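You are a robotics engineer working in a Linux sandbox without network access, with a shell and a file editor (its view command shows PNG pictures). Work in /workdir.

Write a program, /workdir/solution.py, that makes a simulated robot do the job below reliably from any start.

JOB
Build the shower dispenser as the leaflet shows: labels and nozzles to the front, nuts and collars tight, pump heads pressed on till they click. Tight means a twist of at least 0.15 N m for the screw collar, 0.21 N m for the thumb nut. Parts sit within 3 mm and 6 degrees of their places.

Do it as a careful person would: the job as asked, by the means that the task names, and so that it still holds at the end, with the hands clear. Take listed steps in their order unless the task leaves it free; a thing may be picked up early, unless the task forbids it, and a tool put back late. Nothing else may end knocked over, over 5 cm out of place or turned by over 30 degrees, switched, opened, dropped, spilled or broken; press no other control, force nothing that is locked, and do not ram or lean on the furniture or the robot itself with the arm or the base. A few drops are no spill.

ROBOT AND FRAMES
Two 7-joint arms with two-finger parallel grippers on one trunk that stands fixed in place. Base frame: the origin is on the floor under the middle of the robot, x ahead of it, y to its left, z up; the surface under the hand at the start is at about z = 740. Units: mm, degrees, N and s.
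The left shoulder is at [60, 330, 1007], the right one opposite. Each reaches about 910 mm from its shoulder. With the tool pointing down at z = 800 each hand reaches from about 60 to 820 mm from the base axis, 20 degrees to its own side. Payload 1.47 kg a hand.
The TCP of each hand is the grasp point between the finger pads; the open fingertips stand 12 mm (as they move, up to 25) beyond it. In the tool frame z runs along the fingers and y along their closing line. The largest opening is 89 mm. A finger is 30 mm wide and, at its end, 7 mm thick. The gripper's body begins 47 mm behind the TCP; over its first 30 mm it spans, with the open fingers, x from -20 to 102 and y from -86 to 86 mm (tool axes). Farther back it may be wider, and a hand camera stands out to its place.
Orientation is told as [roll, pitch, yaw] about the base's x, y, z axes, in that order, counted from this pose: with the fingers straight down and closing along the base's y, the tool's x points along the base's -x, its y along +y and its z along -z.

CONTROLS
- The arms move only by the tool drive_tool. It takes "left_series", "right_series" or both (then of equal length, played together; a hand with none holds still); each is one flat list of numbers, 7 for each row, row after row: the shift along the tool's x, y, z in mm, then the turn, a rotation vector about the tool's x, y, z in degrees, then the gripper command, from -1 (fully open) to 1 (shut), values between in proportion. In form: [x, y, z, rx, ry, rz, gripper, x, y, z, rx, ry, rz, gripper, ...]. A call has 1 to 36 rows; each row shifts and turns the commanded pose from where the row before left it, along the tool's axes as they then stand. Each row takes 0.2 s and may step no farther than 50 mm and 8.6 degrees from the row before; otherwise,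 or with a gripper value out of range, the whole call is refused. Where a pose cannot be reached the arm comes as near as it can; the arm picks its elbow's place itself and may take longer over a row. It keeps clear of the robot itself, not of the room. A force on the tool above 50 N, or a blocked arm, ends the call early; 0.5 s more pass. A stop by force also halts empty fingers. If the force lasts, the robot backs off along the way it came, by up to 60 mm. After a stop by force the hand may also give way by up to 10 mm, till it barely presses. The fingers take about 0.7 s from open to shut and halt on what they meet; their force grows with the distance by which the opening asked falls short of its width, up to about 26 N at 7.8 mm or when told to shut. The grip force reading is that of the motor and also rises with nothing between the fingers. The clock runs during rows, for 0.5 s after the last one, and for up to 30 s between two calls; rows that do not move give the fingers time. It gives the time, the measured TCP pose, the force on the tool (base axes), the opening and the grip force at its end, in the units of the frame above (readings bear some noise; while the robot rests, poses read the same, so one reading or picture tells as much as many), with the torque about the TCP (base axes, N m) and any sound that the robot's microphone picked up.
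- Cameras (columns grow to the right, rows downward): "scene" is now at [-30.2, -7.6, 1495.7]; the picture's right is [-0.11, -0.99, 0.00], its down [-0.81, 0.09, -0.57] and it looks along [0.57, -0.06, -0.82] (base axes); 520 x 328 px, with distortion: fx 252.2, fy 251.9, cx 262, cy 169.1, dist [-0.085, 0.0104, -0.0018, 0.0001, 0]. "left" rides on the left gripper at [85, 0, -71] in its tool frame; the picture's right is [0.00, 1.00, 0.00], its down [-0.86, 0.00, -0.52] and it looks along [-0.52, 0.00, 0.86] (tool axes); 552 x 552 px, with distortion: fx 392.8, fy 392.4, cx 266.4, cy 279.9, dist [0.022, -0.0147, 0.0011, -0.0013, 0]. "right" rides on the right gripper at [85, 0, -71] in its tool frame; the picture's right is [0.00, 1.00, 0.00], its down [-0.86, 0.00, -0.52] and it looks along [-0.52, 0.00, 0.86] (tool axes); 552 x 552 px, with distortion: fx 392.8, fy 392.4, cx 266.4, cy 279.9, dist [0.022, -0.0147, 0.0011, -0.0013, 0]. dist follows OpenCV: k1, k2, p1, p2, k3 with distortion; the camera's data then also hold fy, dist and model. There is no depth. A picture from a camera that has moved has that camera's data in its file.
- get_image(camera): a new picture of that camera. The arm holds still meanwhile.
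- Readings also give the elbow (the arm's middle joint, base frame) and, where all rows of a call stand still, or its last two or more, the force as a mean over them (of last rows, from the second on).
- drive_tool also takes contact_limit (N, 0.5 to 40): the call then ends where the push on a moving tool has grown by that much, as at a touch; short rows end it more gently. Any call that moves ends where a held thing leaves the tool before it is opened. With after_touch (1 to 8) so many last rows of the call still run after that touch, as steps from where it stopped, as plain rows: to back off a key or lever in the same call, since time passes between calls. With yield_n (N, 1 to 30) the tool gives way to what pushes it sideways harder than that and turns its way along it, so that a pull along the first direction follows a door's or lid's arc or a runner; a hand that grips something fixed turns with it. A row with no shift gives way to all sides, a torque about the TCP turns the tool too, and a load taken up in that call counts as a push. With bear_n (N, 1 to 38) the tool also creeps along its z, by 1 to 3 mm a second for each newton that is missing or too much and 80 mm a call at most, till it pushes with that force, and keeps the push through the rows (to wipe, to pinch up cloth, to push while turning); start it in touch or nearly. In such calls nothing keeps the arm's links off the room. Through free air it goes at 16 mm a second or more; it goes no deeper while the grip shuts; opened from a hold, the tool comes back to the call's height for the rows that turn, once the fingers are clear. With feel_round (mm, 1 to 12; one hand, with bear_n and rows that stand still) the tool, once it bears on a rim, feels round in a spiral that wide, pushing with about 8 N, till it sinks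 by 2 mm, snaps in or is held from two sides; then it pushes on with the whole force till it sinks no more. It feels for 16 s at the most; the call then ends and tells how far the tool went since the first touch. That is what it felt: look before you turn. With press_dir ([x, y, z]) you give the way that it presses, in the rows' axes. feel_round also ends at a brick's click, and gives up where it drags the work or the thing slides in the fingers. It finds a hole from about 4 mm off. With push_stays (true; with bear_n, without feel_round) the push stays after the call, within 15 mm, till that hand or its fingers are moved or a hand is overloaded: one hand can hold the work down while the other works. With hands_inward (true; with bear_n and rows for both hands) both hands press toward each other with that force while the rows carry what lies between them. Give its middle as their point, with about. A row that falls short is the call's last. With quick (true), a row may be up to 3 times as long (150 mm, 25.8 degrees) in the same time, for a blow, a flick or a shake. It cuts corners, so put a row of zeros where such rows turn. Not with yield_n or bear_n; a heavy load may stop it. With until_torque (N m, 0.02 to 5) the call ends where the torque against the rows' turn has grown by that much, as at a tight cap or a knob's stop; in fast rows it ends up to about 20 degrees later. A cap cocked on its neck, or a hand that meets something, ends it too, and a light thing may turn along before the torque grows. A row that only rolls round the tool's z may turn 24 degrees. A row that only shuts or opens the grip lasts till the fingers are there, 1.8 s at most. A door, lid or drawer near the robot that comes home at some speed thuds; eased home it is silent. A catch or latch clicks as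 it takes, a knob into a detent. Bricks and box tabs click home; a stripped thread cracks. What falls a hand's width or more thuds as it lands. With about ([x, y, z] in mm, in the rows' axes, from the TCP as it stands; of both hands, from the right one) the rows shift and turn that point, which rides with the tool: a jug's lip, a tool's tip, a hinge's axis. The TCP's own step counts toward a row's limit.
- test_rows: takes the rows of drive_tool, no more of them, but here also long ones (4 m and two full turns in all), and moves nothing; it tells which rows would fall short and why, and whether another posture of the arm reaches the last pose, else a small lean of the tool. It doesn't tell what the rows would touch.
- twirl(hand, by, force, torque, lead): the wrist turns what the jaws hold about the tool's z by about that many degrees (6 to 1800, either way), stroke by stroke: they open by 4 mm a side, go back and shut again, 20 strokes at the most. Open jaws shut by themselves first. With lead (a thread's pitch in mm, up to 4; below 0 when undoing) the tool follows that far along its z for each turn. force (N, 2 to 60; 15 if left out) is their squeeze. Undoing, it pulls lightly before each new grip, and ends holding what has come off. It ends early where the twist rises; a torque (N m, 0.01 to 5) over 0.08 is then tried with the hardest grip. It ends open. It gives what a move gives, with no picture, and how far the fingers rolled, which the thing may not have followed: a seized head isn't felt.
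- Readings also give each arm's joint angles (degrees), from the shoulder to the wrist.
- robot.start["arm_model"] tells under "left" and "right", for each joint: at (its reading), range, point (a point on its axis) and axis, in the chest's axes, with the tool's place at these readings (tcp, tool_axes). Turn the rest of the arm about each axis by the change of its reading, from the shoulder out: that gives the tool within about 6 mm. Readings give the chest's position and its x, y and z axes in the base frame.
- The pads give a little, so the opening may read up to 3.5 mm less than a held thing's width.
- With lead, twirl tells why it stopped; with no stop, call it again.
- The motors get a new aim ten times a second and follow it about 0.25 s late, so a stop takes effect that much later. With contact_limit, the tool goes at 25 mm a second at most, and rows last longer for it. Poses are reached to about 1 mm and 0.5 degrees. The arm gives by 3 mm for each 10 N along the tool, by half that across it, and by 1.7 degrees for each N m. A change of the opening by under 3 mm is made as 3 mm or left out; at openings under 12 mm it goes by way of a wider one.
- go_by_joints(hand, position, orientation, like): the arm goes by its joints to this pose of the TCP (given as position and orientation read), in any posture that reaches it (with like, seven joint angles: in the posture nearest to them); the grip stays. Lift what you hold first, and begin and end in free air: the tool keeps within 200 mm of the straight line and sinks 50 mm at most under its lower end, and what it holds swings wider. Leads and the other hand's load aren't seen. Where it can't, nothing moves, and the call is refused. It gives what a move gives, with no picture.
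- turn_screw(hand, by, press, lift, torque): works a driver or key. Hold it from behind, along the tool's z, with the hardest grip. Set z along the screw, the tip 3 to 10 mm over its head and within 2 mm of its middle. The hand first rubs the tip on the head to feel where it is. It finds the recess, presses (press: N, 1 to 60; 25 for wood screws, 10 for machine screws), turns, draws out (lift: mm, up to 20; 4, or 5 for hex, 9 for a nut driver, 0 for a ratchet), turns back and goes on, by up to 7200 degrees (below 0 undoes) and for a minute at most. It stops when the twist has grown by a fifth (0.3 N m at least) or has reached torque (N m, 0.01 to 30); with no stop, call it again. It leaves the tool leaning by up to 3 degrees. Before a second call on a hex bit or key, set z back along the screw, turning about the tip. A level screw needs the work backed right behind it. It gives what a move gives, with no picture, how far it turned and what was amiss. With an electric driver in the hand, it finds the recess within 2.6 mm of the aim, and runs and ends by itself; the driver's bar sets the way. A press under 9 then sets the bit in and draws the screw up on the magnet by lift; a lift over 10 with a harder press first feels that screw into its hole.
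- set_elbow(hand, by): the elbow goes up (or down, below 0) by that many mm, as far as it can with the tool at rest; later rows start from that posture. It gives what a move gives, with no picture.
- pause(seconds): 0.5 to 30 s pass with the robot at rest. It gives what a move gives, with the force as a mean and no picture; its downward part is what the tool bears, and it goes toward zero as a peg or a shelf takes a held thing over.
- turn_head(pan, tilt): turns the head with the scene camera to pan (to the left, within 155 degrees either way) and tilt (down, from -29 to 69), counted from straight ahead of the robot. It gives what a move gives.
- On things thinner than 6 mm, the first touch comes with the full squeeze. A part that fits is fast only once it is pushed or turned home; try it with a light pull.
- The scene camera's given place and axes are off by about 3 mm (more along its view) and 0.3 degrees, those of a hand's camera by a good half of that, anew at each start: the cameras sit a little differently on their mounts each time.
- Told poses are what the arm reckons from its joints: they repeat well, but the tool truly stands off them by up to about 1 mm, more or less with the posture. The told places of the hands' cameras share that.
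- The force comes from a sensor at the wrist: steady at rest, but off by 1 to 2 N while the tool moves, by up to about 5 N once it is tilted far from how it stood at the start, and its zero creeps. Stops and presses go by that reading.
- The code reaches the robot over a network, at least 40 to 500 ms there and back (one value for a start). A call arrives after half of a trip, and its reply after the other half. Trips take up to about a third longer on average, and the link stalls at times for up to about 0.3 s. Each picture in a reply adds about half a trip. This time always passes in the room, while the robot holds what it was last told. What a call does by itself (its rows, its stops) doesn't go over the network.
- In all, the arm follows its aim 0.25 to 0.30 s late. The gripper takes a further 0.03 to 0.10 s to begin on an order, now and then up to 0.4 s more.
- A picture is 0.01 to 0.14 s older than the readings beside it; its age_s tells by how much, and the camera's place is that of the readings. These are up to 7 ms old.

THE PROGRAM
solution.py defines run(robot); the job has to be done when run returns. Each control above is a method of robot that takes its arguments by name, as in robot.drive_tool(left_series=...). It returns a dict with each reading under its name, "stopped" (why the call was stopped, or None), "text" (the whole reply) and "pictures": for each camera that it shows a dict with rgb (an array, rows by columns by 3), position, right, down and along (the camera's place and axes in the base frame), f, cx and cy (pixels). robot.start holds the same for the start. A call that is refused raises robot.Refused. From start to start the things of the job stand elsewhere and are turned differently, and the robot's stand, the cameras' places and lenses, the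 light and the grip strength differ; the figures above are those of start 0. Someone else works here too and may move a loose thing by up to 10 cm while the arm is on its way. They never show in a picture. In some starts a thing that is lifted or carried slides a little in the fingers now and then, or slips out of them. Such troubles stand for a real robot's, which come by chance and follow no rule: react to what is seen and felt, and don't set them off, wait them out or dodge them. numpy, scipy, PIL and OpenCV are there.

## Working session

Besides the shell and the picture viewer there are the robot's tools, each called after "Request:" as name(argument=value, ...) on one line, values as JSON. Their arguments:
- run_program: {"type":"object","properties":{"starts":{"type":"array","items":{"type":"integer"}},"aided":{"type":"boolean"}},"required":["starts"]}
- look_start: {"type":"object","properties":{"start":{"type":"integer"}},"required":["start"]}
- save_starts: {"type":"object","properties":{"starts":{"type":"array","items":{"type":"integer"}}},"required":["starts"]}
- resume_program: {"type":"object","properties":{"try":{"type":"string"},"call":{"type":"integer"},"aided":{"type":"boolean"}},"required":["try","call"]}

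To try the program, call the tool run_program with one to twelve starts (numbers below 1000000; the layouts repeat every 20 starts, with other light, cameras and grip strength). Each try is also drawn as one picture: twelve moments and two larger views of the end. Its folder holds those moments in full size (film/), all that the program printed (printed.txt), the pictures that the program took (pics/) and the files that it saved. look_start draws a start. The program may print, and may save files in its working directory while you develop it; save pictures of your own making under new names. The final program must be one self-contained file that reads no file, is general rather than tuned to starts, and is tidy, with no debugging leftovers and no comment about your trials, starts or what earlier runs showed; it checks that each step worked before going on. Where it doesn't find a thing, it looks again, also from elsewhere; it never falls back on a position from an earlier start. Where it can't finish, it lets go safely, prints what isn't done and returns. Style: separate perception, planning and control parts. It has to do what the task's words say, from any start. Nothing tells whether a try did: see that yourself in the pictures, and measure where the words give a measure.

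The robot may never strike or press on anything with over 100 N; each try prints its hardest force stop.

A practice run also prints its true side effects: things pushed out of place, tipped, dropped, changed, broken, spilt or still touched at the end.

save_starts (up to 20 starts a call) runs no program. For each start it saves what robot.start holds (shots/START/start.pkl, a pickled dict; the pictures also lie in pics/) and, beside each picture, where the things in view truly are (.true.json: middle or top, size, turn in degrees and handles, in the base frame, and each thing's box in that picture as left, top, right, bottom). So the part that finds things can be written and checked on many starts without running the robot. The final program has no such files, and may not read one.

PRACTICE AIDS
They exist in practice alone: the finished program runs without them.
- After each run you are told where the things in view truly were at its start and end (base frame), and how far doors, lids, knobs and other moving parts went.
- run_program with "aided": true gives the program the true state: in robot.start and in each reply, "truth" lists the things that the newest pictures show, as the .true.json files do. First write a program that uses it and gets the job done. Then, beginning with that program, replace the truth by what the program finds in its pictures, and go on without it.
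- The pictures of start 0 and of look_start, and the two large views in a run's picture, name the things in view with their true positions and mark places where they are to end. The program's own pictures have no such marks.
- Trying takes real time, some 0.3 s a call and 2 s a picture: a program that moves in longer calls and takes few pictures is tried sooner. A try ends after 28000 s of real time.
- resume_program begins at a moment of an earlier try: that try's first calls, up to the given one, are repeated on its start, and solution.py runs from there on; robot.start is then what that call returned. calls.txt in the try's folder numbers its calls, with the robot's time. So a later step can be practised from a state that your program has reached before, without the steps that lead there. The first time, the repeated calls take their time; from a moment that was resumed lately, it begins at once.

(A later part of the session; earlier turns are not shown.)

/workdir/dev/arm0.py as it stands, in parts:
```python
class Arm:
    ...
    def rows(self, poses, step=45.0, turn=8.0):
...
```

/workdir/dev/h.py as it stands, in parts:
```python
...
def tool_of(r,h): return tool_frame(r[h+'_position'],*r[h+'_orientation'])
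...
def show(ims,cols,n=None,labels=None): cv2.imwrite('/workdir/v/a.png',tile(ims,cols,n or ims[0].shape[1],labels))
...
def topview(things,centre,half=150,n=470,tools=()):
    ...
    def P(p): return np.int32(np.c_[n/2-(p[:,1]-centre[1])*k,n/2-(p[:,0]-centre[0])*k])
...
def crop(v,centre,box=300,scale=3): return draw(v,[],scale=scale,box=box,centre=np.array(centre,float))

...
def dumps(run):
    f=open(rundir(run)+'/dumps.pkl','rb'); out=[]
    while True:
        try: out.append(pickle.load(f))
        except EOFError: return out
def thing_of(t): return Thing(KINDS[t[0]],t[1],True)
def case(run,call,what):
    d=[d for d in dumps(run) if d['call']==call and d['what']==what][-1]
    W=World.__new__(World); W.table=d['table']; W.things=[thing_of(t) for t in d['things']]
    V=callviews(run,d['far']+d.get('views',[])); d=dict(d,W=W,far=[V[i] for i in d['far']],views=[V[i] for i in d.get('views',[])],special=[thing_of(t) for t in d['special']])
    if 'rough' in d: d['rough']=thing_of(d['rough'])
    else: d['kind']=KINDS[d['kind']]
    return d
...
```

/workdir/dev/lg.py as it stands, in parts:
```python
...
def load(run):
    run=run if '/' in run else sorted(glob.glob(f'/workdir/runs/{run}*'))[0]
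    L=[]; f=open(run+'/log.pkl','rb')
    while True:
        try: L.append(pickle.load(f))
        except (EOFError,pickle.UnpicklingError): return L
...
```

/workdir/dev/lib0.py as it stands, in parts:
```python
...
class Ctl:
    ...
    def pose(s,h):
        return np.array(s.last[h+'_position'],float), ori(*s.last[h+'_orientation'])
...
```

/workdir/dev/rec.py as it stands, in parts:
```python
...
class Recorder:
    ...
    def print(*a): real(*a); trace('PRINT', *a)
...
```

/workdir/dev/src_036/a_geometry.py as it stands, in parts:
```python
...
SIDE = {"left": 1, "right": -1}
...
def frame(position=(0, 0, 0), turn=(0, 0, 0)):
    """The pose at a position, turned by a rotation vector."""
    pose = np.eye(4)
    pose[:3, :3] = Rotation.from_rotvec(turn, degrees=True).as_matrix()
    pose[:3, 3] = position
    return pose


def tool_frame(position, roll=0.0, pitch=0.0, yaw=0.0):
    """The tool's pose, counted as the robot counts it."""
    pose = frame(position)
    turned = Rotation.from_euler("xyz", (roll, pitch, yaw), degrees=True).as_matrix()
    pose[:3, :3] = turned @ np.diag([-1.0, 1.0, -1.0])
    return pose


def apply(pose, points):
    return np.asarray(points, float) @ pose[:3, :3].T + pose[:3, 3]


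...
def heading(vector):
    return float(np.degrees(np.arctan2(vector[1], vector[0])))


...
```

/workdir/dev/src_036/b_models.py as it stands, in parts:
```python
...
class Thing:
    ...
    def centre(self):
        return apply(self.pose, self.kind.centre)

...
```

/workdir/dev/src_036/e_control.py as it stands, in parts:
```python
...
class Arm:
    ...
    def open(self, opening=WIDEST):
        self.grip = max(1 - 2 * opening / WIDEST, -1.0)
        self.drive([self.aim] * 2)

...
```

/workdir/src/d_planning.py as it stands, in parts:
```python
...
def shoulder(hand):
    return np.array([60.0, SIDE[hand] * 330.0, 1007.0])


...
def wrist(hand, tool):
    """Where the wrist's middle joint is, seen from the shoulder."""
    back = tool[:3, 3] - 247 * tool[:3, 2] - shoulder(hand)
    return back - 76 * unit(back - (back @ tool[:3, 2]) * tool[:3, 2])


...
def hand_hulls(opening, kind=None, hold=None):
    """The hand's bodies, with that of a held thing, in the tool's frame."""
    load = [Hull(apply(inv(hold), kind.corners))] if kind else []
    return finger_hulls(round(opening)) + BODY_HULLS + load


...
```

```bash
cd /workdir; grep -n "sight 0.00" runs/038_start*/trace.txt | head -20; echo; grep -n -B6 -A3 "sight 0.00" runs/038_start7/trace.txt | head -60; cat dev/rec.py
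```

```text
runs/038_start5/trace.txt:197:1101 sight 0.00 0.00 0 [1.5,0.6,-3.3,0.,0.,0.]
runs/038_start5/trace.txt:205:1197 sight 0.00 0.00 0 [1.3,-0.7,-3.,0.,0.,0.]
runs/038_start5/trace.txt:212:1286 sight 0.00 0.00 0 [1.1,-0.7,-2.5,0.,0.,0.]
runs/038_start5/trace.txt:220:1376 sight 0.00 0.00 0 [1.9,0.5,-3.2,0.,0.,0.]
runs/038_start5/trace.txt:229:1473 sight 0.00 0.00 0 [1.8,0.6,-2.8,0.,0.,0.]
runs/038_start7/trace.txt:168:780 sight 0.00 0.00 0 [1.7,0.8,-2.6,0.,0.,0.]

162-684 PRINT Trouble: injected.
163-743 seek pump insert 138.6 [532.9,-339.9,815.5] 0.0
164-767 identify pump insert [(54, 0, 815), (54, 0, 815), (4, 84, 852), (4, 84, 852)] [(52, 0, 815), (52, 0, 815), (3, 83, 854)]
165-767 survey 23 []
166-768 PLAN insert of the green bottle right 0.9 [533.1,-340.,815.5] 0.0 tilt 0.0
167-774 sight 0.76 0.75 67 [0.1,0.6,-0.2,0.,0.,0.]
168:780 sight 0.00 0.00 0 [1.7,0.8,-2.6,0.,0.,0.]
169-780 PRINT Trouble: the pump insert is no longer where it was.
170-840 seek pump insert 146.1 [532.8,-339.8,815.5] 0.0
171-864 identify pump insert [(54, 0, 815), (53, 0, 815), (3, 84, 852), (3, 84, 852)] [(54, 0, 815), (53, 0, 815), (4, 18, 819)]


# ---- development recorder (never part of the final file)
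import pickle as _pickle, time as _time
DEBUG = []
_trace = []; _count = [0]
def trace(*a):
    f = lambda v: np.array2string(np.round(v, 1) + 0.0, separator=',', suppress_small=True).replace(' ', '') if isinstance(v, np.ndarray) else '%.1f' % v if isinstance(v, float) else str(v)
    if _trace: _trace[0].write(f'{_count[0]} ' + ' '.join(map(f, a)) + '\n'); _trace[0].flush()
    elif VERBOSE: __builtins__.print(*map(f, a)) if hasattr(__builtins__, 'print') else __builtins__['print'](*map(f, a))
VERBOSE = False
def dump(what, world, **items):
    def plain(v):
        if isinstance(v, Thing): return (v.kind.name, v.pose)
        if isinstance(v, View): return v.call
        return [plain(x) for x in v] if isinstance(v, list) else v
    if _trace:
        with open('dumps.pkl', 'ab') as f: _pickle.dump(dict(what=what, call=_count[0], things=plain(world.things), table=world.table, **{k: plain(v) for k, v in items.items()}), f)
def change(a, b, axes=None):
    R = np.eye(3) if axes is None else axes[:3, :3]
    return np.r_[(b - a)[:3, 3] @ R, turn_of(b @ inv(a)) @ R]
class Recorder:
    def __init__(s, robot):
        s.robot = robot; s.Refused = robot.Refused; s.start = robot.start; s.file = open('log.pkl', 'wb')
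        _trace.append(open('trace.txt', 'w'))
        s.put('start', {}, robot.start)
    def put(s, name, kw, r):
        if isinstance(r, dict):
            r = dict(r)
            if r.get('pictures'): r['pictures'] = {k: dict(p, rgb=np.asarray(p['rgb'])) for k, p in r['pictures'].items()}
            if r.get('heard') and 'snap' not in str(r['heard']): trace('HEARD', r['heard'])
        _pickle.dump((name, kw, r), s.file); s.file.flush()
    def __getattr__(s, name):
        def call(**kw):
            _count[0] += 1
            try: r = getattr(s.robot, name)(**kw)
            except s.Refused as e:
                s.put(name, kw, 'REFUSED ' + str(e)); trace('REFUSED', name, e); raise
            for p in (r.get('pictures') or {}).values(): p['call'] = _count[0]
            s.put(name, kw, r); return r
        return call
_run = run
def run(robot):
    global print
    real = print
    def print(*a): real(*a); trace('PRINT', *a)
    _run(Recorder(robot))
```

```bash
cd /workdir; sed -n 405,430p runs/038_start9/calls.txt | cut -c1-200; echo; sed -n 1635,1655p runs/038_start9/calls.txt | cut -c1-200; grep -n "^4[0-3][0-9] \|^16[3-5][0-9] " runs/038_start9/trace.txt | cut -c1-250
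```

```text
405 657.9 s pause
406 658.0 s get_image
407 659.6 s drive_tool
408 661.3 s drive_tool
409 662.4 s pause
410 662.5 s get_image
411 664.5 s test_rows
412 666.4 s drive_tool
413 670.7 s drive_tool
414 671.8 s pause
415 672.6 s drive_tool
416 676.5 s drive_tool
417 677.6 s pause
418 679.8 s drive_tool
419 680.6 s drive_tool
420 681.5 s drive_tool
421 682.3 s drive_tool
422 683.2 s drive_tool
423 684.3 s drive_tool
424 685.4 s pause
425 686.7 s drive_tool
426 691.4 s drive_tool
427 692.8 s drive_tool
428 693.7 s go_by_joints
429 695.8 s drive_tool
430 696.9 s pause

1635 3136.7 s drive_tool
1636 3137.6 s drive_tool
1637 3138.5 s drive_tool
1638 3139.3 s drive_tool
1639 3142.4 s drive_tool
1640 3143.5 s pause
1641 3143.6 s get_image
1642 3145.3 s drive_tool
1643 3147.5 s drive_tool
1644 3148.7 s pause
1645 3148.8 s get_image
1646 3150.0 s test_rows
1647 3151.9 s drive_tool
1648 3159.4 s drive_tool
1649 3160.6 s pause
1650 3162.4 s drive_tool
1651 3167.3 s drive_tool
1652 3168.4 s pause
1653 3169.5 s drive_tool
1654 3170.4 s drive_tool
1655 3171.2 s drive_tool
63:406 sight 0.60 0.56 179 [0.6,0.,-1.,0.,0.,-0.2]
64:408 width 46.0 [0.4,-0.4,0.1,-0.1,0.,-0.4]
65:410 gripped 0.62 [1.4,0.,-0.8] [0.8,0.1,0.,0.,0.,0.]
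66:411 route [[276, 65, 863], [279, -2, 863], [296, -7, 863], [331, -17, 883], [382, -31, 883], [400, -36, 893], [521, -69, 893], [521, -69, 886]]
67:413 PRINT Trouble: the left arm stopped in row 15 (left hand): the held thing left the tool; the commanded pose is now the measured one.
68:423 PRINT Trouble: the left arm stopped in row 3 (left hand): the force on the tool passed its limit at 53 N (the readings are from after the stop); the commanded pose is now the measured one.
325:1634 sight 0.71 0.70 105 [0.4,-0.2,-1.7,0.,0.,0.3]
326:1641 sight 0.70 0.72 104 [0.3,-0.2,-1.2,0.,0.,0.5]
327:1643 width 43.1 [0.1,0.3,-0.1,0.,0.1,0.1]
328:1645 gripped 0.73 [0.2,-0.2,-0.3] [-0.2,0.2,0.,0.,0.,0.1]
329:1646 route [[418, 110, 800], [410, 102, 810], [313, 16, 810], [313, 16, 791]]
330:1648 PRINT Trouble: the right arm stopped in row 20 (right hand): the arm was blocked (forearm on something outside); the commanded pose is now the measured one.
```

```bash
cd /workdir; cat > /tmp/a.py <<'E'
exec(open('dev/h.py').read())
f=open('runs/038_start9/log.pkl','rb'); i=-1
while i<1660:
    n,kw,r=pickle.load(f); i+=1
    if (408<=i<=428) and isinstance(r,dict) and 'left_position' in r:
        print(i,n,{k:v for k,v in kw.items() if 'series' not in k},r['left_position'],r['left_orientation'],r['left_gripper_width'],r['left_force'],r.get('left_grasp_force'),(r.get('stopped') or '')[:70],r.get('heard'))
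    if (1625<=i<=1655) and isinstance(r,dict) and 'left_position' in r:
        print(i,n,r['right_position'],r['right_orientation'],r['right_gripper_width'],r['right_force'],r['right_elbow'],r['right_joint angles'],(r.get('stopped') or '')[:70],r.get('heard'))
E
python3 /tmp/a.py; cat dev/inject.py; grep -n "^1[56][0-9][0-9] " runs/038_start9/trace.txt | tail -22 | cut -c1-220
```

```text
408 drive_tool {} [275.8, 64.4, 838.9] [0.1, 0.0, -4.1] 46.0 [-0.4, -0.9, 1.0] 27.8  None
409 pause {'seconds': 0.5} [275.8, 64.5, 838.9] [0.1, 0.0, -4.1] 46.0 [-0.5, -0.8, 0.9] 27.9  None
412 drive_tool {'contact_limit': 12} [276.3, 64.6, 856.6] [0.1, 0.0, -4.1] 46.0 [-0.6, 0.2, -1.6] 27.3  None
413 drive_tool {} [278.4, 15.4, 865.1] [0.0, 0.1, 93.6] 23.5 [-0.6, -0.3, 0.9] 27.9 stopped in row 15 (left hand): the held thing left the tool; the comma None
414 pause {'seconds': 0.5} [278.4, 15.3, 865.1] [0.0, 0.1, 93.5] 23.5 [-0.8, -0.2, 0.7] 27.9  None
415 drive_tool {'contact_limit': 12} [278.4, 15.3, 865.1] [0.0, 0.1, 93.5] 23.5 [-0.9, -0.3, 0.7] 27.9  None
416 drive_tool {} [275.6, 64.2, 880.5] [0.0, -0.2, -4.2] 23.5 [-0.4, -0.1, -1.4] 28.0  None
417 pause {'seconds': 0.5} [275.7, 64.2, 880.4] [0.0, -0.2, -4.1] 23.5 [-0.4, -0.3, -1.5] 27.3  None
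418 drive_tool {'contact_limit': 4.0} [276.3, 64.6, 865.1] [0.0, -0.2, -4.1] 23.5 [-0.8, -0.4, -1.2] 28.3 stopped in row 7 (left hand): the force on the tool changed by as much None
419 drive_tool {} [276.2, 63.2, 864.8] [0.0, -0.1, -4.1] 23.5 [1.0, 2.4, 10.0] 28.1  None
420 drive_tool {} [276.2, 63.2, 864.8] [0.0, -0.2, -4.1] 23.5 [0.9, 2.6, 22.1] 28.1  None
421 drive_tool {} [276.1, 63.2, 864.8] [-0.1, -0.3, -4.1] 23.5 [1.1, 5.3, 34.4] 27.5  None
422 drive_tool {} [276.2, 63.2, 864.8] [-0.1, -0.2, -4.1] 23.5 [1.3, 5.8, 46.3] 27.7  None
423 drive_tool {'contact_limit': 4} [276.2, 63.1, 864.9] [-0.1, -0.1, -4.1] 23.5 [-0.7, -0.5, -1.3] 28.0 stopped in row 3 (left hand): the force on the tool passed its limit a None
424 pause {'seconds': 0.5} [276.1, 63.3, 865.2] [-0.1, -0.2, -4.1] 23.5 [-0.9, -0.3, -1.2] 28.1  None
425 drive_tool {} [276.3, 63.0, 864.6] [-0.1, -0.2, -4.1] 31.2 [-0.6, -0.5, 1.6] 0.0  None
426 drive_tool {} [330.9, 480.3, 1099.5] [-0.1, -0.1, 69.9] 31.2 [-0.4, -0.2, 1.3] 0.0  None
427 drive_tool {} [330.9, 480.1, 1099.3] [-0.1, -0.1, 69.8] 88.9 [-0.5, -0.4, 0.9] 0.1  None
428 go_by_joints {'hand': 'left', 'position': [330.0, 480.0, 1100.0], 'orientation': [0, 0, 70], 'like': [-29, -30, 0, 125, 0, 85, -139]} [329.9, 480.2, 1099.7] [-0.1, -0.1, 69.8] 88.9 [-0.4, -0.2, 1.2] 0.1  None
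1625 pause [418.8, 111.4, 818.1] [0.3, 59.9, 164.7] 88.9 [-2.2, 1.3, -1.9] [122.1, -131.9, 1220.0] [74.0, 34.1, -5.5, 109.7, -72.4, 61.0, 137.7]  None
1626 drive_tool [418.8, 111.4, 818.1] [0.3, 59.9, 164.7] 58.1 [-2.2, 1.1, -2.0] [122.1, -131.9, 1220.0] [74.0, 34.1, -5.5, 109.7, -72.4, 61.0, 137.7]  None
1627 pause [418.8, 111.4, 818.1] [0.3, 59.9, 164.7] 58.1 [-2.3, 1.1, -1.9] [122.1, -131.9, 1220.0] [74.0, 34.1, -5.5, 109.7, -72.4, 61.0, 137.7]  None
1629 drive_tool [418.3, 110.0, 801.1] [-0.7, 60.1, 169.7] 58.1 [-1.9, 1.3, -1.9] [118.0, -131.9, 1221.0] [75.8, 33.9, -8.7, 113.8, -79.0, 54.9, 141.6]  None
1630 drive_tool [417.0, 110.0, 801.0] [0.2, 60.1, 170.5] 58.1 [-2.1, 1.3, -1.7] [117.9, -131.0, 1221.0] [75.9, 34.0, -8.5, 113.7, -78.7, 55.3, 141.1]  None
1631 drive_tool [418.2, 110.0, 802.3] [0.2, 60.1, 170.5] 58.1 [-2.2, 1.3, -1.6] [118.1, -132.0, 1220.9] [75.8, 33.9, -8.6, 113.7, -78.7, 55.2, 140.9]  None
1632 drive_tool [418.2, 110.1, 801.0] [0.3, 60.1, 170.6] 58.1 [-2.0, 1.3, -1.6] [118.0, -131.1, 1221.2] [75.8, 34.0, -8.6, 113.6, -78.7, 55.2, 141.0]  None
1633 pause [418.2, 110.1, 801.2] [0.2, 60.1, 170.5] 58.1 [-2.1, 1.2, -1.7] [118.0, -131.1, 1221.2] [75.8, 34.0, -8.6, 113.6, -78.7, 55.2, 141.0]  None
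1635 drive_tool [417.6, 109.5, 801.4] [-0.5, 59.6, 170.4] 58.1 [-1.9, 1.2, -1.3] [119.0, -133.9, 1222.9] [75.6, 33.4, -8.6, 114.3, -79.2, 54.2, 141.2]  None
1636 drive_tool [417.7, 111.2, 802.1] [0.2, 60.0, 170.6] 58.1 [-2.1, 1.4, -1.7] [118.0, -132.1, 1221.1] [75.8, 33.9, -8.5, 113.5, -78.6, 55.2, 140.8]  None
1637 drive_tool [417.7, 109.0, 800.6] [0.4, 60.1, 171.2] 58.1 [-1.9, 1.3, -1.7] [118.1, -132.2, 1221.9] [75.8, 33.8, -8.6, 114.1, -79.4, 54.8, 141.2]  None
1638 drive_tool [417.8, 110.6, 801.9] [-0.4, 60.0, 170.2] 58.1 [-1.9, 1.5, -1.6] [118.1, -132.2, 1221.9] [75.7, 33.7, -8.5, 113.8, -79.0, 54.9, 141.2]  None
1639 drive_tool [418.7, 110.3, 767.0] [-0.1, 60.0, 170.5] 58.1 [-2.4, 1.0, -1.7] [124.1, -115.0, 1203.2] [75.5, 38.9, -8.6, 111.9, -80.7, 53.9, 144.9]  None
1640 pause [418.6, 110.2, 767.0] [-0.2, 60.0, 170.5] 58.1 [-2.3, 1.2, -1.6] [122.8, -114.9, 1203.0] [75.6, 38.8, -8.5, 111.9, -80.7, 53.9, 144.9]  None
1642 drive_tool [417.6, 109.0, 766.6] [-0.1, 60.0, 171.0] 58.1 [-2.3, 1.2, -1.6] [123.0, -116.1, 1204.1] [75.6, 38.5, -8.6, 112.6, -81.4, 53.6, 145.2]  None
1643 drive_tool [417.7, 109.3, 766.6] [-0.2, 60.1, 171.0] 43.1 [-2.3, 1.2, -1.6] [123.0, -116.1, 1204.1] [75.6, 38.5, -8.6, 112.5, -81.4, 53.6, 145.3]  None
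1644 pause [417.7, 109.3, 766.6] [-0.2, 60.1, 171.0] 43.1 [-2.2, 1.1, -1.5] [123.0, -116.1, 1204.1] [75.6, 38.5, -8.6, 112.5, -81.4, 53.6, 145.3]  None
1647 drive_tool [418.0, 109.4, 784.2] [-0.1, 60.0, 171.0] 43.1 [-2.2, 1.0, -1.7] [121.1, -125.0, 1214.0] [75.5, 36.0, -8.5, 113.5, -80.7, 54.1, 143.4]  None
1648 drive_tool [306.6, 9.9, 806.2] [1.8, 60.1, -57.3] 43.1 [-0.7, 2.5, -0.4] [330.1, -381.1, 1120.9] [-18.8, 60.3, 46.7, 111.6, -152.0, -41.2, 49.7] stopped in row 20 (right hand): the arm was blocked (forearm on someth None
1649 pause [306.7, 9.9, 806.1] [1.8, 60.1, -57.3] 43.1 [-0.6, 2.4, 0.0] [330.1, -381.1, 1120.9] [-18.7, 60.3, 46.7, 111.6, -152.0, -41.3, 49.7]  None
1650 drive_tool [306.7, 9.4, 822.0] [1.8, 60.1, -57.3] 43.1 [-0.7, 2.1, -0.1] [324.9, -381.0, 1132.9] [-19.2, 57.8, 47.5, 112.5, -150.9, -42.3, 50.5]  None
1651 drive_tool [418.9, 110.2, 791.3] [0.4, 60.1, 164.7] 43.1 [-2.3, 1.2, -1.7] [337.0, -227.1, 974.1] [10.1, 95.5, 84.9, 112.6, -144.3, 129.1, 122.0]  None
1652 pause [419.0, 110.1, 791.7] [0.4, 60.1, 164.7] 43.1 [-2.3, 1.2, -1.6] [338.0, -227.1, 973.8] [10.1, 95.5, 85.0, 112.6, -144.3, 129.1, 121.9]  None
1653 drive_tool [419.1, 110.1, 786.1] [0.4, 60.1, 164.7] 43.1 [-2.3, 1.3, -1.6] [337.1, -227.0, 972.9] [10.2, 95.7, 84.4, 112.4, -144.4, 128.7, 122.3]  None
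1654 drive_tool [419.1, 110.9, 786.3] [-0.6, 59.9, 163.9] 43.1 [-2.3, 1.2, -1.5] [337.0, -228.1, 972.9] [10.1, 95.8, 84.5, 112.5, -144.5, 128.4, 122.6]  None
1655 drive_tool [419.0, 112.4, 787.2] [0.5, 60.0, 164.8] 43.1 [-2.3, 1.2, -1.7] [337.0, -225.1, 973.2] [10.6, 95.6, 84.5, 111.9, -144.3, 128.6, 122.2]  None

ATTEMPTS = 7; SEARCHES = 2
_carry = Job.carry
def _run(robot):
    job = Job(robot)
    rng = np.random.default_rng(int(abs(robot.start["left_position"][0] * 10 + robot.start["right_position"][1] * 100)) + SEED)
    due = [False]
    WHICH = pick(rng)
    def carry(self, arm):
        if not due[0]:
            return _carry(self, arm)
        due[0] = False
        plan = self.plan
        hulls = hand_hulls(plan.pick.grasp.width, plan.thing.kind, plan.pick.grasp.hold)
        route = next(filter(arm.can_follow, Room(self.world.things).low_routes(arm.hand, arm.aim, plan.carry[-1], hulls)), plan.carry)
        self.lift_out(arm, min(route[0][2, 3] - arm.aim[2, 3], 18))
        poses = winding(arm.hand, arm.aim, [raised(arm.aim, route[0][2, 3] - arm.aim[2, 3]), *route])
        n = int(rng.uniform(0.1, 1) * len(poses)) + 1
        arm.drive(poses[:n])
        trace("INJECT", plan.thing.kind.name, n, len(poses), (arm.aim @ inv(self.hold))[:3, 3], height_of(arm.aim, hulls))
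        arm.grip = max(1 - 2 * (arm.opening + 9) / WIDEST, -1.0)
        arm.drive(poses[n:n + 2] or [arm.aim])
        arm.back_off(30) if not poses[n:n + 2] else None
        self.hold = None
        raise Trouble("injected")
    Job.carry = carry
    for arm in job.arms.values():
        arm.park([raised(arm.aim, CEILING - arm.aim[2, 3]), parked(arm.hand)])
    for i, step in enumerate(job.steps[:max(WHICH) + 1]):
        due[0] = i in WHICH
        done = job.finish(step)
        trace("STEP", step.name, done)
        if not done:
            break
    print("undone", [step.name for step in job.steps[:max(WHICH) + 1] if not step.part])
309:1587 sight 0.76 0.83 143 [-0.6,-0.2,0.8,0.,0.,-0.2]
310:1592 width 22.0 [0.5,0.2,0.3,0.1,0.2,0.]
311:1594 gripped 0.82 [-0.8,-0.3,0.5] [-0.3,0.,0.,0.,0.,-0.5]
312:1595 route [[489, -182, 814], [480, -170, 814], [471, -159, 824], [389, -52, 824], [421, -39, 824], [437, -33, 884], [469, -20, 944], [501, -7, 944], [517, 0, 957], [517, 0, 957]]
313:1604 held 0.79 0.79 101 [-0.6,0.1,0.5,0.,0.,0.1] [0.,0.,0.1] [0.,-0.2,-0.1]
314:1604 built 0.57 976 [-1.5,-0.3,0.6,0.,0.,0.]
315:1604 on 0.84 70 [0.2,0.6,0.4] [0.4,0.6]
316:1609 held 0.80 0.81 101 [-0.7,0.,0.5,0.,0.,0.1] [0.,0.,0.] [0.,-0.2,-0.1]
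317:1609 built 0.60 1873 [-0.4,0.,0.5,0.,0.,0.]
318:1609 on 0.88 104 [-0.2,0.,0.4] [0.1,0.]
319:1614 touch h=6.2 [0.7,-0.2] [1.9,-0.2,3.8] 
320:1615 touch h=-1.8 [2.1,-0.2] [-1.4,2.2,20.4] snap
321:1619 confirm 0.82 101 [0.1,-0.2,0.1,0.,0.,1.]
322:1622 STEP head of the green bottle True
323:1623 RELAY pump head right 16.7 [434.7,106.7,749.2] 180.0 [313.,38.,758.5] 180.0
324:1628 sight 0.70 0.70 107 [0.6,0.7,-1.3,0.,0.,5.9]
325:1634 sight 0.71 0.70 105 [0.4,-0.2,-1.7,0.,0.,0.3]
326:1641 sight 0.70 0.72 104 [0.3,-0.2,-1.2,0.,0.,0.5]
327:1643 width 43.1 [0.1,0.3,-0.1,0.,0.1,0.1]
328:1645 gripped 0.73 [0.2,-0.2,-0.3] [-0.2,0.2,0.,0.,0.,0.1]
329:1646 route [[418, 110, 800], [410, 102, 810], [313, 16, 810], [313, 16, 791]]
330:1648 PRINT Trouble: the right arm stopped in row 20 (right hand): the arm was blocked (forearm on something outside); the commanded pose is now the measured one.
```

```bash
cd /workdir; cat > /tmp/a.py <<'E'
exec(open('dev/h.py').read())
D=[d for d in dumps('038_start9') if d['call']<1660]
print([(d['what'],d['call']) for d in D][-4:])
d=D[-1]
T=[thing_of(t) for t in d['things']]
for t in T: print(t.kind.name,t.centre, round(heading(t.pose[:3,0])))
tool=tool_frame([306.6, 9.9, 806.2],1.8, 60.1, -57.3)
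print('wrist',wrist('right',tool)+shoulder('right'), 'back', tool[:3,3]-247*tool[:3,2])
f=open('runs/038_start9/log.pkl','rb'); n,kw,r=pickle.load(f)
am=r['arm_model']['right']; print(am)
im=topview(T,(450,-100),400,700,[(tool,hand_hulls(43))])
cv2.imwrite('v/a.png',im)
E
python3 /tmp/a.py; ls runs/038_start9 runs/038_start9/film
```

```text
[('seek', 1378), ('identify', 1402), ('seek', 1544), ('identify', 1568)]
base [510.32   0.71 803.  ] 0
leaflet [724.8  -76.27 871.52] 5
stand of the inserts [ 528.76 -426.6   792.  ] -66
rack of the tags [369.44 400.49 749.5 ] 1
orange tag [370.67 345.51 764.95] 1
green tag [368.22 455.48 764.95] 1
blue tag [369.44 400.49 764.95] 1
pump head [ 483.18 -186.26  749.25] 26
rest of the bar [398.2    8.51 745.75] 0
orange bottle [523.59  68.59 807.  ] 0
green bottle [523.11  -0.1  807.  ] 0
blue bottle [523.69 -67.69 807.  ] 0
locking bar [523.8    1.52 849.  ] 0
thumb nut [522.86 122.12 858.5 ] 0
thumb nut [ 522.89 -120.23  858.5 ] 0
pump insert [523.06  68.14 838.5 ] 0
pump insert [522.52  -0.44 838.5 ] 0
pump insert [522.75 -67.06 838.5 ] 0
screw collar [523.2  68.  865. ] 0
screw collar [523.69  -0.02 865.  ] 0
screw collar [523.65 -68.16 865.  ] 0
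pump head [511.58  68.27 903.25] -1
wrist [ 347.61 -204.58  944.4 ] back [ 415.69 -174.39  929.27]
{'at': [80.53, -31.42, -46.51, 119.14, -22.41, 84.03, -139.0], 'range': [[-175.0, 175.0], [-116.0, 118.0], [-175.0, 175.0], [-3.0, 181.0], [-175.0, 175.0], [-95.0, 178.0], [-175.0, 175.0]], 'point': [[60.0, -330.0, 0.0], [60.0, -330.0, 0.0], [34.9, -480.7, 250.0], [77.5, -456.5, 268.9], [359.6, -250.6, 305.2], [359.6, -250.6, 305.2], [417.2, -200.8, 208.3]], 'axis': [[0.0, 0.0, 1.0], [-0.9864, 0.1646, 0.0], [-0.0858, -0.5142, 0.8534], [-0.577, 0.7239, 0.3782], [0.7512, 0.6521, -0.1022], [-0.6556, 0.7551, -0.0012], [0.0021, 0.0003, -1.0]], 'slides': [False, False, False, False, False, False, False], 'tcp': [417.6, -200.7, 58.5], 'tool_axes': [[-1.0, 0.0007, -0.0021], [0.0007, 1.0, 0.0003], [0.0021, 0.0003, -1.0]]}
runs/038_start9:
calls.txt
dumps.pkl
film
film.png
log.pkl
pics
printed.txt
solution.py
trace.txt

runs/038_start9/film:
00_0s.png
01_73s.png
02_150s.png
03_305s.png
04_591s.png
05_911s.png
06_1127s.png
07_1726s.png
08_2397s.png
09_3138s.png
10_3484s.png
11_3900s.png
```

View /workdir/v/a.png

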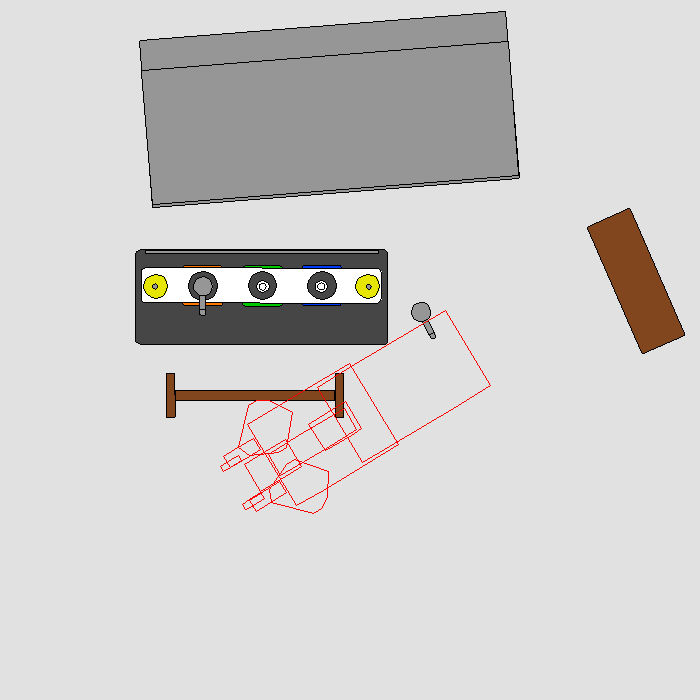

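```bash
cd /workdir; cat > dev/fk.py <<'E'
def fk(am,q,chest=(0,0,1007.1)):
    T=np.eye(4); pts=[]
    for at,p,ax,v in zip(am['at'],am['point'],am['axis'],q):
        pts.append(apply(T,p)+chest)
        T=T@frame(p,np.array(ax)*(v-at))@frame(-np.array(p))
    return np.array(pts+[apply(T,am['tcp'])+chest])
E
cat > /tmp/a.py <<'E'
exec(open('dev/h.py').read()); exec(open('dev/fk.py').read())
f=open('runs/038_start9/log.pkl','rb'); n,kw,r=pickle.load(f)
am=r['arm_model']['right']
print(fk(am,[-18.8, 60.3, 46.7, 111.6, -152.0, -41.2, 49.7]))
print(fk(am,[75.5, 36.0, -8.5, 113.5, -80.7, 54.1, 143.4]))
print(fk(am,[10.1, 95.5, 84.9, 112.6, -144.3, 129.1, 122.0]))
E
python3 /tmp/a.py
```

```text
[[  60.   -330.   1007.1 ]
 [  60.   -330.   1007.1 ]
 [ 300.89 -412.07 1152.29]
 [ 330.11 -381.58 1121.08]
 [ 478.64 -165.38  887.65]
 [ 478.64 -165.38  887.65]
 [ 373.11 -102.08  880.9 ]
 [ 307.33    9.8   806.1 ]]
[[  60.   -330.   1007.1 ]
 [  60.   -330.   1007.1 ]
 [ 103.17 -163.31 1244.15]
 [ 121.12 -124.53 1213.64]
 [ 229.93   92.64  960.08]
 [ 229.93   92.64  960.08]
 [ 289.98  129.2   858.86]
 [ 418.18  109.11  784.02]]
[[  60.   -330.   1007.1 ]
 [  60.   -330.   1007.1 ]
 [ 347.13 -278.92  979.04]
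 [ 337.56 -227.49  974.48]
 [ 215.37  100.76  949.69]
 [ 215.37  100.76  949.69]
 [ 294.46  145.18  866.28]
 [ 419.39  109.74  791.6 ]]
```

```bash
cd /workdir; cat > /tmp/a.py <<'E'
exec(open('dev/h.py').read()); exec(open('dev/fk.py').read())
f=open('runs/038_start9/log.pkl','rb'); i=-1; seen=set()
while i<1660:
    n,kw,r=pickle.load(f); i+=1
    if n=='test_rows' and isinstance(r,dict):
        k=r['text'][:40]
        if k not in seen or i==1646: print(i,r); seen.add(k)
E
python3 /tmp/a.py | cut -c1-900 | tail -6
cat > /tmp/b.py <<'E'
exec(open('dev/h.py').read()); exec(open('dev/fk.py').read())
import sys
for run in sorted(glob.glob('runs/037_*'))+sorted(glob.glob('runs/038_*')):
    f=open(run+'/log.pkl','rb'); n,kw,r=pickle.load(f); AM=r['arm_model']; i=0; rows=[]
    while True:
        try: n,kw,r=pickle.load(f)
        except EOFError: break
        i+=1
        if isinstance(r,dict) and 'left_position' in r:
            for h in SIDE:
                T=tool_of(r,h); P=fk(AM[h],r[h+'_joint angles']); w=wrist(h,T)+shoulder(h)
                rows.append((i,h=='left',np.degrees(np.arccos(-T[2,2])),norm(P[4]-w),P[4][2],P[3][2],r[h+'_joint angles'][5],*P[4][:2]))
    R=np.array(rows)
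    print(run,'max dev',R[:,3].max().round(),'n dev>60',(R[:,3]>60).sum(),'of',len(R),'min wrist z',R[:,4].min().round(),'min elbow z',R[:,5].min().round(),'min j6',R[:,6].min(), 'max tilt',R[:,2].max().round())
    B=R[R[:,3]>60]
    if len(B): print(B[np.argsort(B[:,4])[:2]].round())
E
OMP_NUM_THREADS=1 python3 /tmp/b.py
```

```text
62 {'stopped': None, 'text': 'every row is in reach', 'every row is in reach': '', 'truth': [{'name': 'shampoo refill bottle', 'centre': [673.0, 239.0, 801.0], 'size': [46.0, 46.0, 122.0], 'yaw': 69.0, 'tilt': 0, 'foot_top_z': [740.0, 862.0]}, {'name': 'pump insert', 'centre': [478.0, -449.0, 815.0], 'size': [23.0, 23.0, 128.0], 'yaw': -66.0, 'tilt': 0, 'foot_top_z': [751.0, 879.0]}, {'name': 'shampoo tag', 'centre': [371.0, 347.0, 765.0], 'size': [42.0, 4.0, 40.0], 'yaw': -89.0, 'tilt': 0, 'foot_top_z': [745.0, 785.0]}, {'name': 'conditioner refill bottle', 'centre': [484.0, 430.0, 801.0], 'size': [46.0, 46.0, 122.0], 'yaw': -165.0, 'tilt': 0, 'foot_top_z': [740.0, 862.0]}, {'name': 'pump insert', 'centre': [528.0, -427.0, 815.0], 'size': [23.0, 23.0, 128.0], 'yaw': -66.0, 'tilt': 0, 'foot_top_z': [751.0, 879.0]}, {'name': 'conditioner tag', 'centre': [369.0, 457.0, 765.0], 'size': [42.
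1646 {'stopped': None, 'text': 'every row is in reach', 'every row is in reach': '', 'truth': [{'name': 'shampoo refill bottle', 'centre': [522.0, 68.0, 807.0], 'size': [46.0, 46.0, 122.0], 'yaw': -88.0, 'tilt': 0, 'foot_top_z': [746.0, 868.0]}, {'name': 'pump insert', 'centre': [522.0, 68.0, 838.0], 'size': [23.0, 23.0, 128.0], 'yaw': -75.0, 'tilt': 0, 'foot_top_z': [774.0, 902.0]}, {'name': 'shampoo tag', 'centre': [371.0, 347.0, 765.0], 'size': [42.0, 4.0, 40.0], 'yaw': -89.0, 'tilt': 0, 'foot_top_z': [745.0, 785.0]}, {'name': 'conditioner refill bottle', 'centre': [522.0, 0.0, 807.0], 'size': [46.0, 46.0, 122.0], 'yaw': -89.0, 'tilt': 0, 'foot_top_z': [746.0, 868.0]}, {'name': 'pump insert', 'centre': [522.0, -69.0, 838.0], 'size': [23.0, 23.0, 128.0], 'yaw': 53.0, 'tilt': 0, 'foot_top_z': [774.0, 902.0]}, {'name': 'conditioner tag', 'centre': [369.0, 457.0, 765.0], 'size': [42.0, 4.
runs/037_start49 max dev 75.0 n dev>60 62 of 1488 min wrist z 997.0 min elbow z 1104.0 min j6 21.9 max tilt nan
[[ 642.    0.    0.   62. 1015. 1178.   57.  352. -180.]
 [ 643.    0.    0.   62. 1015. 1178.   57.  352. -180.]]
runs/037_start50 max dev 69.0 n dev>60 43 of 2626 min wrist z 959.0 min elbow z 1074.0 min j6 3.9 max tilt nan
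[[1213.    1.   56.   68.  964. 1237.   60.   88.  -75.]
 [1211.    1.   56.   68.  964. 1236.   60.   88.  -76.]]
runs/037_start51 max dev 78.0 n dev>60 35 of 1408 min wrist z 988.0 min elbow z 1109.0 min j6 1.6 max tilt 35.0
[[ 643.    0.    0.   60. 1015. 1214.   49.  317. -198.]
 [ 644.    0.    0.   60. 1015. 1214.   49.  317. -198.]]
runs/037_start52 max dev 81.0 n dev>60 46 of 1866 min wrist z 997.0 min elbow z 1097.0 min j6 5.4 max tilt 35.0
[[  97.    0.    0.   64. 1015. 1185.   56.  336. -246.]
 [  96.    0.    0.   64. 1015. 1185.   56.  336. -246.]]
runs/037_start53 max dev 80.0 n dev>60 29 of 1892 min wrist z 987.0 min elbow z 1096.0 min j6 10.2 max tilt 55.0
[[ 592.    0.   55.   80. 1088. 1301.   47.  275. -178.]
 [ 591.    0.   55.   79. 1088. 1301.   47.  274. -177.]]
runs/037_start54 max dev 105.0 n dev>60 72 of 1940 min wrist z 976.0 min elbow z 1061.0 min j6 6.1 max tilt 34.0
[[ 481.    1.   30.   66.  976. 1217.   11.  513.  220.]
 [ 485.    1.   30.   66.  976. 1217.   11.  513.  220.]]
runs/038_start12 max dev 63.0 n dev>60 6 of 1676 min wrist z 909.0 min elbow z 1109.0 min j6 25.6 max tilt 84.0
[[ 571.    1.    0.   61. 1098. 1149.   76.  252.  128.]
 [ 572.    1.    0.   61. 1099. 1149.   76.  252.  128.]]
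runs/038_start16 max dev 80.0 n dev>60 2 of 2102 min wrist z 1015.0 min elbow z 1099.0 min j6 23.2 max tilt 20.0
[[ 148.    1.    0.   80. 1347. 1099.  128.  269.  525.]
 [ 147.    1.    0.   80. 1347. 1099.  128.  269.  525.]]
runs/038_start2 max dev 152.0 n dev>60 78 of 3294 min wrist z 895.0 min elbow z 1010.0 min j6 -84.8 max tilt 64.0
[[1976.    0.   20.   65. 1003. 1272.   23.  371. -175.]
 [1977.    0.   20.   64. 1003. 1272.   23.  371. -174.]]
runs/038_start5 max dev 70.0 n dev>60 54 of 3350 min wrist z 968.0 min elbow z 1069.0 min j6 27.8 max tilt 55.0
[[1710.    0.   55.   62.  968. 1265.   52.  281.  -86.]
 [1706.    0.   55.   61.  969. 1265.   52.  283.  -86.]]
runs/038_start7 max dev 87.0 n dev>60 149 of 3486 min wrist z 828.0 min elbow z 1040.0 min j6 -22.0 max tilt nan
[[2184.    0.   68.   70.  828. 1040.  -18.  200.  -73.]
 [2183.    0.   68.   70.  828. 1041.  -18.  200.  -73.]]
runs/038_start9 max dev 152.0 n dev>60 128 of 3334 min wrist z 824.0 min elbow z 968.0 min j6 -84.6 max tilt nan
[[1739.    1.   60.  122.  824. 1072.  -13.  181.   42.]
 [1740.    1.   60.  121.  825. 1070.  -12.  181.   43.]]/tmp/b.py:12: RuntimeWarning: invalid value encountered in arccos
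  rows.append((i,h=='left',np.degrees(np.arccos(-T[2,2])),norm(P[4]-w),P[4][2],P[3][2],r[h+'_joint angles'][5],*P[4][:2]))
```

```bash
cd /workdir; cat > /tmp/a.py <<'E'
exec(open('dev/h.py').read())
for run,c in (('038_start7',767),('038_start5',1090)):
    d=[d for d in dumps(run) if d['call']<=c][-1]
    print(run,d['what'],d['call'],[thing_of(t).centre.round() for t in d['things'] if t[0]=='pump insert'], thing_of(d['rough']).centre if 'rough' in d else '')
E
python3 /tmp/a.py; grep -n "INJECT\|seek\|identify\|RELAY\|PRINT\|STEP\|PLAN" runs/038_start12/trace.txt | head -30 | cut -c1-250; echo; sed -n 180,200p runs/038_start5/trace.txt | cut -c1-200
```

```text
038_start7 identify 767 [array([ 533., -340.,  816.]), array([524., 117., 838.])] [ 532.85 -339.92  815.5 ]
038_start5 seek 1070 [array([ 555., -354.,  816.]), array([571., 119., 838.])] 
9:68 PLAN orange bottle left 5.3 [225.5,242.,801.] 0.0 tilt 15.0
23:112 STEP orange bottle True
25:113 PLAN green bottle left 1.8 [416.5,547.3,801.] 0.0 tilt 0.0
31:138 INJECT green bottle 24 28 [399.1,51.3,803.4] 64.0
32:139 PRINT Trouble: injected.
34:198 seek green bottle 33.8 [366.,134.,763.] 90.0
35:222 identify green bottle [(30, 89, 763), (28, 89, 763), (28, 89, 763), (16, 89, 763)] [(74, 89, 769), (41, 90, 768), (33, 85, 767)]
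36:222 seek locking bar 52.7 [314.4,96.4,754.3] 0.0
37:246 identify locking bar [(62, 0, 754), (62, 0, 754), (62, 0, 754), (62, 0, 754)] [(60, 1, 754), (60, 1, 755), (60, 1, 755)]
39:247 RELAY pump head right 4.0 [538.2,-78.9,749.2] 0.0 [357.,-172.,740.] 0.0
41:252 PRINT Trouble: the pump head is no longer where it was.
42:311 seek pump head 51.5 [565.6,-22.2,749.2] 0.0
43:335 identify pump head [(51, 0, 749), (46, 0, 749), (26, 179, 749), (25, 0, 749)] [(46, 0, 749), (44, 0, 749), (25, 164, 753)]
47:369 identify green bottle [(77, 89, 763), (51, 89, 763), (28, 89, 769), (25, 89, 763)] [(77, 90, 763), (77, 90, 763), (77, 90, 763)]
49:370 RELAY green bottle left 13.4 [360.3,147.3,763.] 90.0 [500.,435.,742.6] 6.7
57:429 identify green bottle [(11, 0, 801), (11, 0, 801), (11, 0, 801), (6, 7, 803)] [(15, 0, 823), (18, 0, 812), (14, 0, 812)]
59:483 seek green bottle 20.6 [508.3,446.9,801.] 0.0
60:509 identify green bottle [(16, 0, 805), (16, 0, 805), (16, 0, 805), (5, 0, 801)] [(35, 0, 822), (35, 0, 822), (22, 0, 811)]
61:509 seek green bottle 12.5 [489.7,426.,801.] 0.0
62:535 identify green bottle [(15, 0, 801), (15, 0, 801), (15, 0, 801), (8, 0, 801)] [(35, 0, 823), (36, 0, 823), (16, 0, 806)]
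63:535 seek green bottle 8.6 [503.9,443.7,763.] 90.0
64:561 identify green bottle [(15, 0, 801), (15, 0, 801), (15, 0, 801), (4, 89, 763)] [(46, 0, 823), (45, 0, 823), (22, 0, 812)]
65:561 seek locking bar 56.8 [313.6,123.,754.3] 0.0
66:585 identify locking bar [(59, 0, 754), (59, 0, 754), (59, 0, 754), (59, 0, 754)] [(60, 0, 754), (60, 0, 754), (59, 0, 754)]
70:594 PLAN green bottle left 2.0 [499.4,436.2,823.] 0.0 tilt 0.0
115:688 PRINT Trouble: the green bottle does not go in.
118:759 PLAN green bottle left 2.0 [499.2,437.1,823.] 0.1 tilt 0.0
163:856 PRINT Trouble: the green bottle does not go in.
166:924 PLAN green bottle left 2.1 [499.1,437.1,823.] 0.2 tilt 0.0
211:1021 PRINT Trouble: the green bottle does not go in.

975 on 0.86 210 [0.3,-0.1,-0.7] [0.,-0.1]
977 touch h=0.4 [-1.3,-0.4] [0.7,0.8,1.9] 
981 confirm 0.89 45 [-0.1,-0.1,-0.9,0.,0.,0.]
984 STEP insert of the orange bottle True
985 PLAN insert of the green bottle right 1.1 [499.9,-356.1,815.5] 0.0 tilt 0.0
991 sight 0.84 0.83 105 [0.8,0.4,-1.8,0.,0.,0.]
997 sight 0.85 0.91 105 [0.7,0.2,-1.4,0.,0.,0.]
1004 sight 0.84 0.79 102 [0.5,0.1,-1.,0.,0.,0.]
1005 width 8.0 [-0.3,-0.1,-0.1,-0.1,0.,0.]
1007 gripped 0.56 [0.,0.,-0.4] [-0.2,0.,0.,0.,0.,0.]
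1010 INJECT pump insert 17 54 [498.1,-258.4,875.4] 135.5
1011 HEARD thud
1011 PRINT Trouble: injected.
1070 seek pump insert 151.9 [554.7,-354.2,815.5] 0.0
1094 identify pump insert [(54, 0, 815), (54, 0, 815), (13, 84, 748), (9, 84, 748)] [(54, 0, 815), (54, 0, 815), (15, 87, 749)]
1094 survey 23 []
1095 PLAN insert of the green bottle right 2.0 [554.9,-353.9,815.5] 0.0 tilt 0.0
1101 sight 0.00 0.00 0 [1.5,0.6,-3.3,0.,0.,0.]
1101 PRINT Trouble: the pump insert is no longer where it was.
1161 seek pump insert 144.4 [554.6,-354.1,815.5] 0.0
1185 identify pump insert [(54, 0, 815), (54, 0, 815), (13, 84, 748), (8, 84, 748)] [(53, 0, 815), (52, 0, 815), (14, 86, 749)]
```

```bash
cd /workdir; cat > /tmp/a.py <<'E'
exec(open('dev/h.py').read())
ims=[]
for c in (369,429):
    d=case('038_start12',c,'identify')
    for v in d['views']: ims.append(crop(v,d['rough'].centre,420,1.2))
show(ims,3)
f=open('runs/038_start12/log.pkl','rb'); i=-1
while i<430:
    n,kw,r=pickle.load(f); i+=1
    if i in (130,222,360,369,420,429) and isinstance(r,dict): print(i,[t for t in r.get('truth',[]) if 'conditioner refill' in t['name']])
E
python3 /tmp/a.py; sed -n 47,58p runs/038_start12/trace.txt | cut -c1-200
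```

```text
130 [{'name': 'conditioner refill bottle', 'centre': [418.0, 548.0, 801.0], 'size': [46.0, 46.0, 122.0], 'yaw': -58.0, 'tilt': 0, 'foot_top_z': [740.0, 862.0]}]
222 [{'name': 'conditioner refill bottle', 'centre': [364.0, 134.0, 769.0], 'size': [46.0, 46.0, 122.0], 'yaw': -6.0, 'tilt': 90, 'foot_top_z': [738.0, 801.0]}]
360 [{'name': 'conditioner refill bottle', 'centre': [362.0, 170.0, 763.0], 'size': [46.0, 46.0, 122.0], 'yaw': -83.0, 'tilt': 90, 'foot_top_z': [740.0, 786.0]}]
369 [{'name': 'conditioner refill bottle', 'centre': [362.0, 170.0, 763.0], 'size': [46.0, 46.0, 122.0], 'yaw': -83.0, 'tilt': 90, 'foot_top_z': [740.0, 786.0]}]
420 [{'name': 'conditioner refill bottle', 'centre': [500.0, 437.0, 801.0], 'size': [46.0, 46.0, 122.0], 'yaw': 90.0, 'tilt': 180, 'foot_top_z': [740.0, 862.0]}]
429 [{'name': 'conditioner refill bottle', 'centre': [500.0, 437.0, 801.0], 'size': [46.0, 46.0, 122.0], 'yaw': 90.0, 'tilt': 180, 'foot_top_z': [740.0, 862.0]}]
369 identify green bottle [(77, 89, 763), (51, 89, 763), (28, 89, 769), (25, 89, 763)] [(77, 90, 763), (77, 90, 763), (77, 90, 763)]
369 label [np.float64(0.5098293004588266), np.float64(0.9384858738971382), None, None]
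370 RELAY green bottle left 13.4 [360.3,147.3,763.] 90.0 [500.,435.,742.6] 6.7
375 sight 0.61 0.60 154 [-0.1,0.7,-2.2,0.,0.,0.]
379 sight 0.59 0.60 154 [0.1,1.,-1.9,0.,0.,0.]
382 sight 0.54 0.51 136 [-0.1,-0.3,-1.5,0.,0.,0.1]
385 width 46.0 [0.6,-1.3,-2.2,-0.1,0.1,0.]
387 gripped 0.52 [0.,1.,-1.1] [0.3,0.,0.,0.,0.,0.]
388 route [[360, 155, 822], [357, 172, 832], [341, 240, 832], [500, 444, 832], [500, 444, 821]]
393 held 0.40 0.54 126 [-0.1,-2.6,0.2,0.,0.,-0.2] [-0.1,-0.2,2.3] [-0.4,-0.7,0.6]
429 identify green bottle [(11, 0, 801), (11, 0, 801), (11, 0, 801), (6, 7, 803)] [(15, 0, 823), (18, 0, 812), (14, 0, 812)]
483 still locking bar 9.4
```

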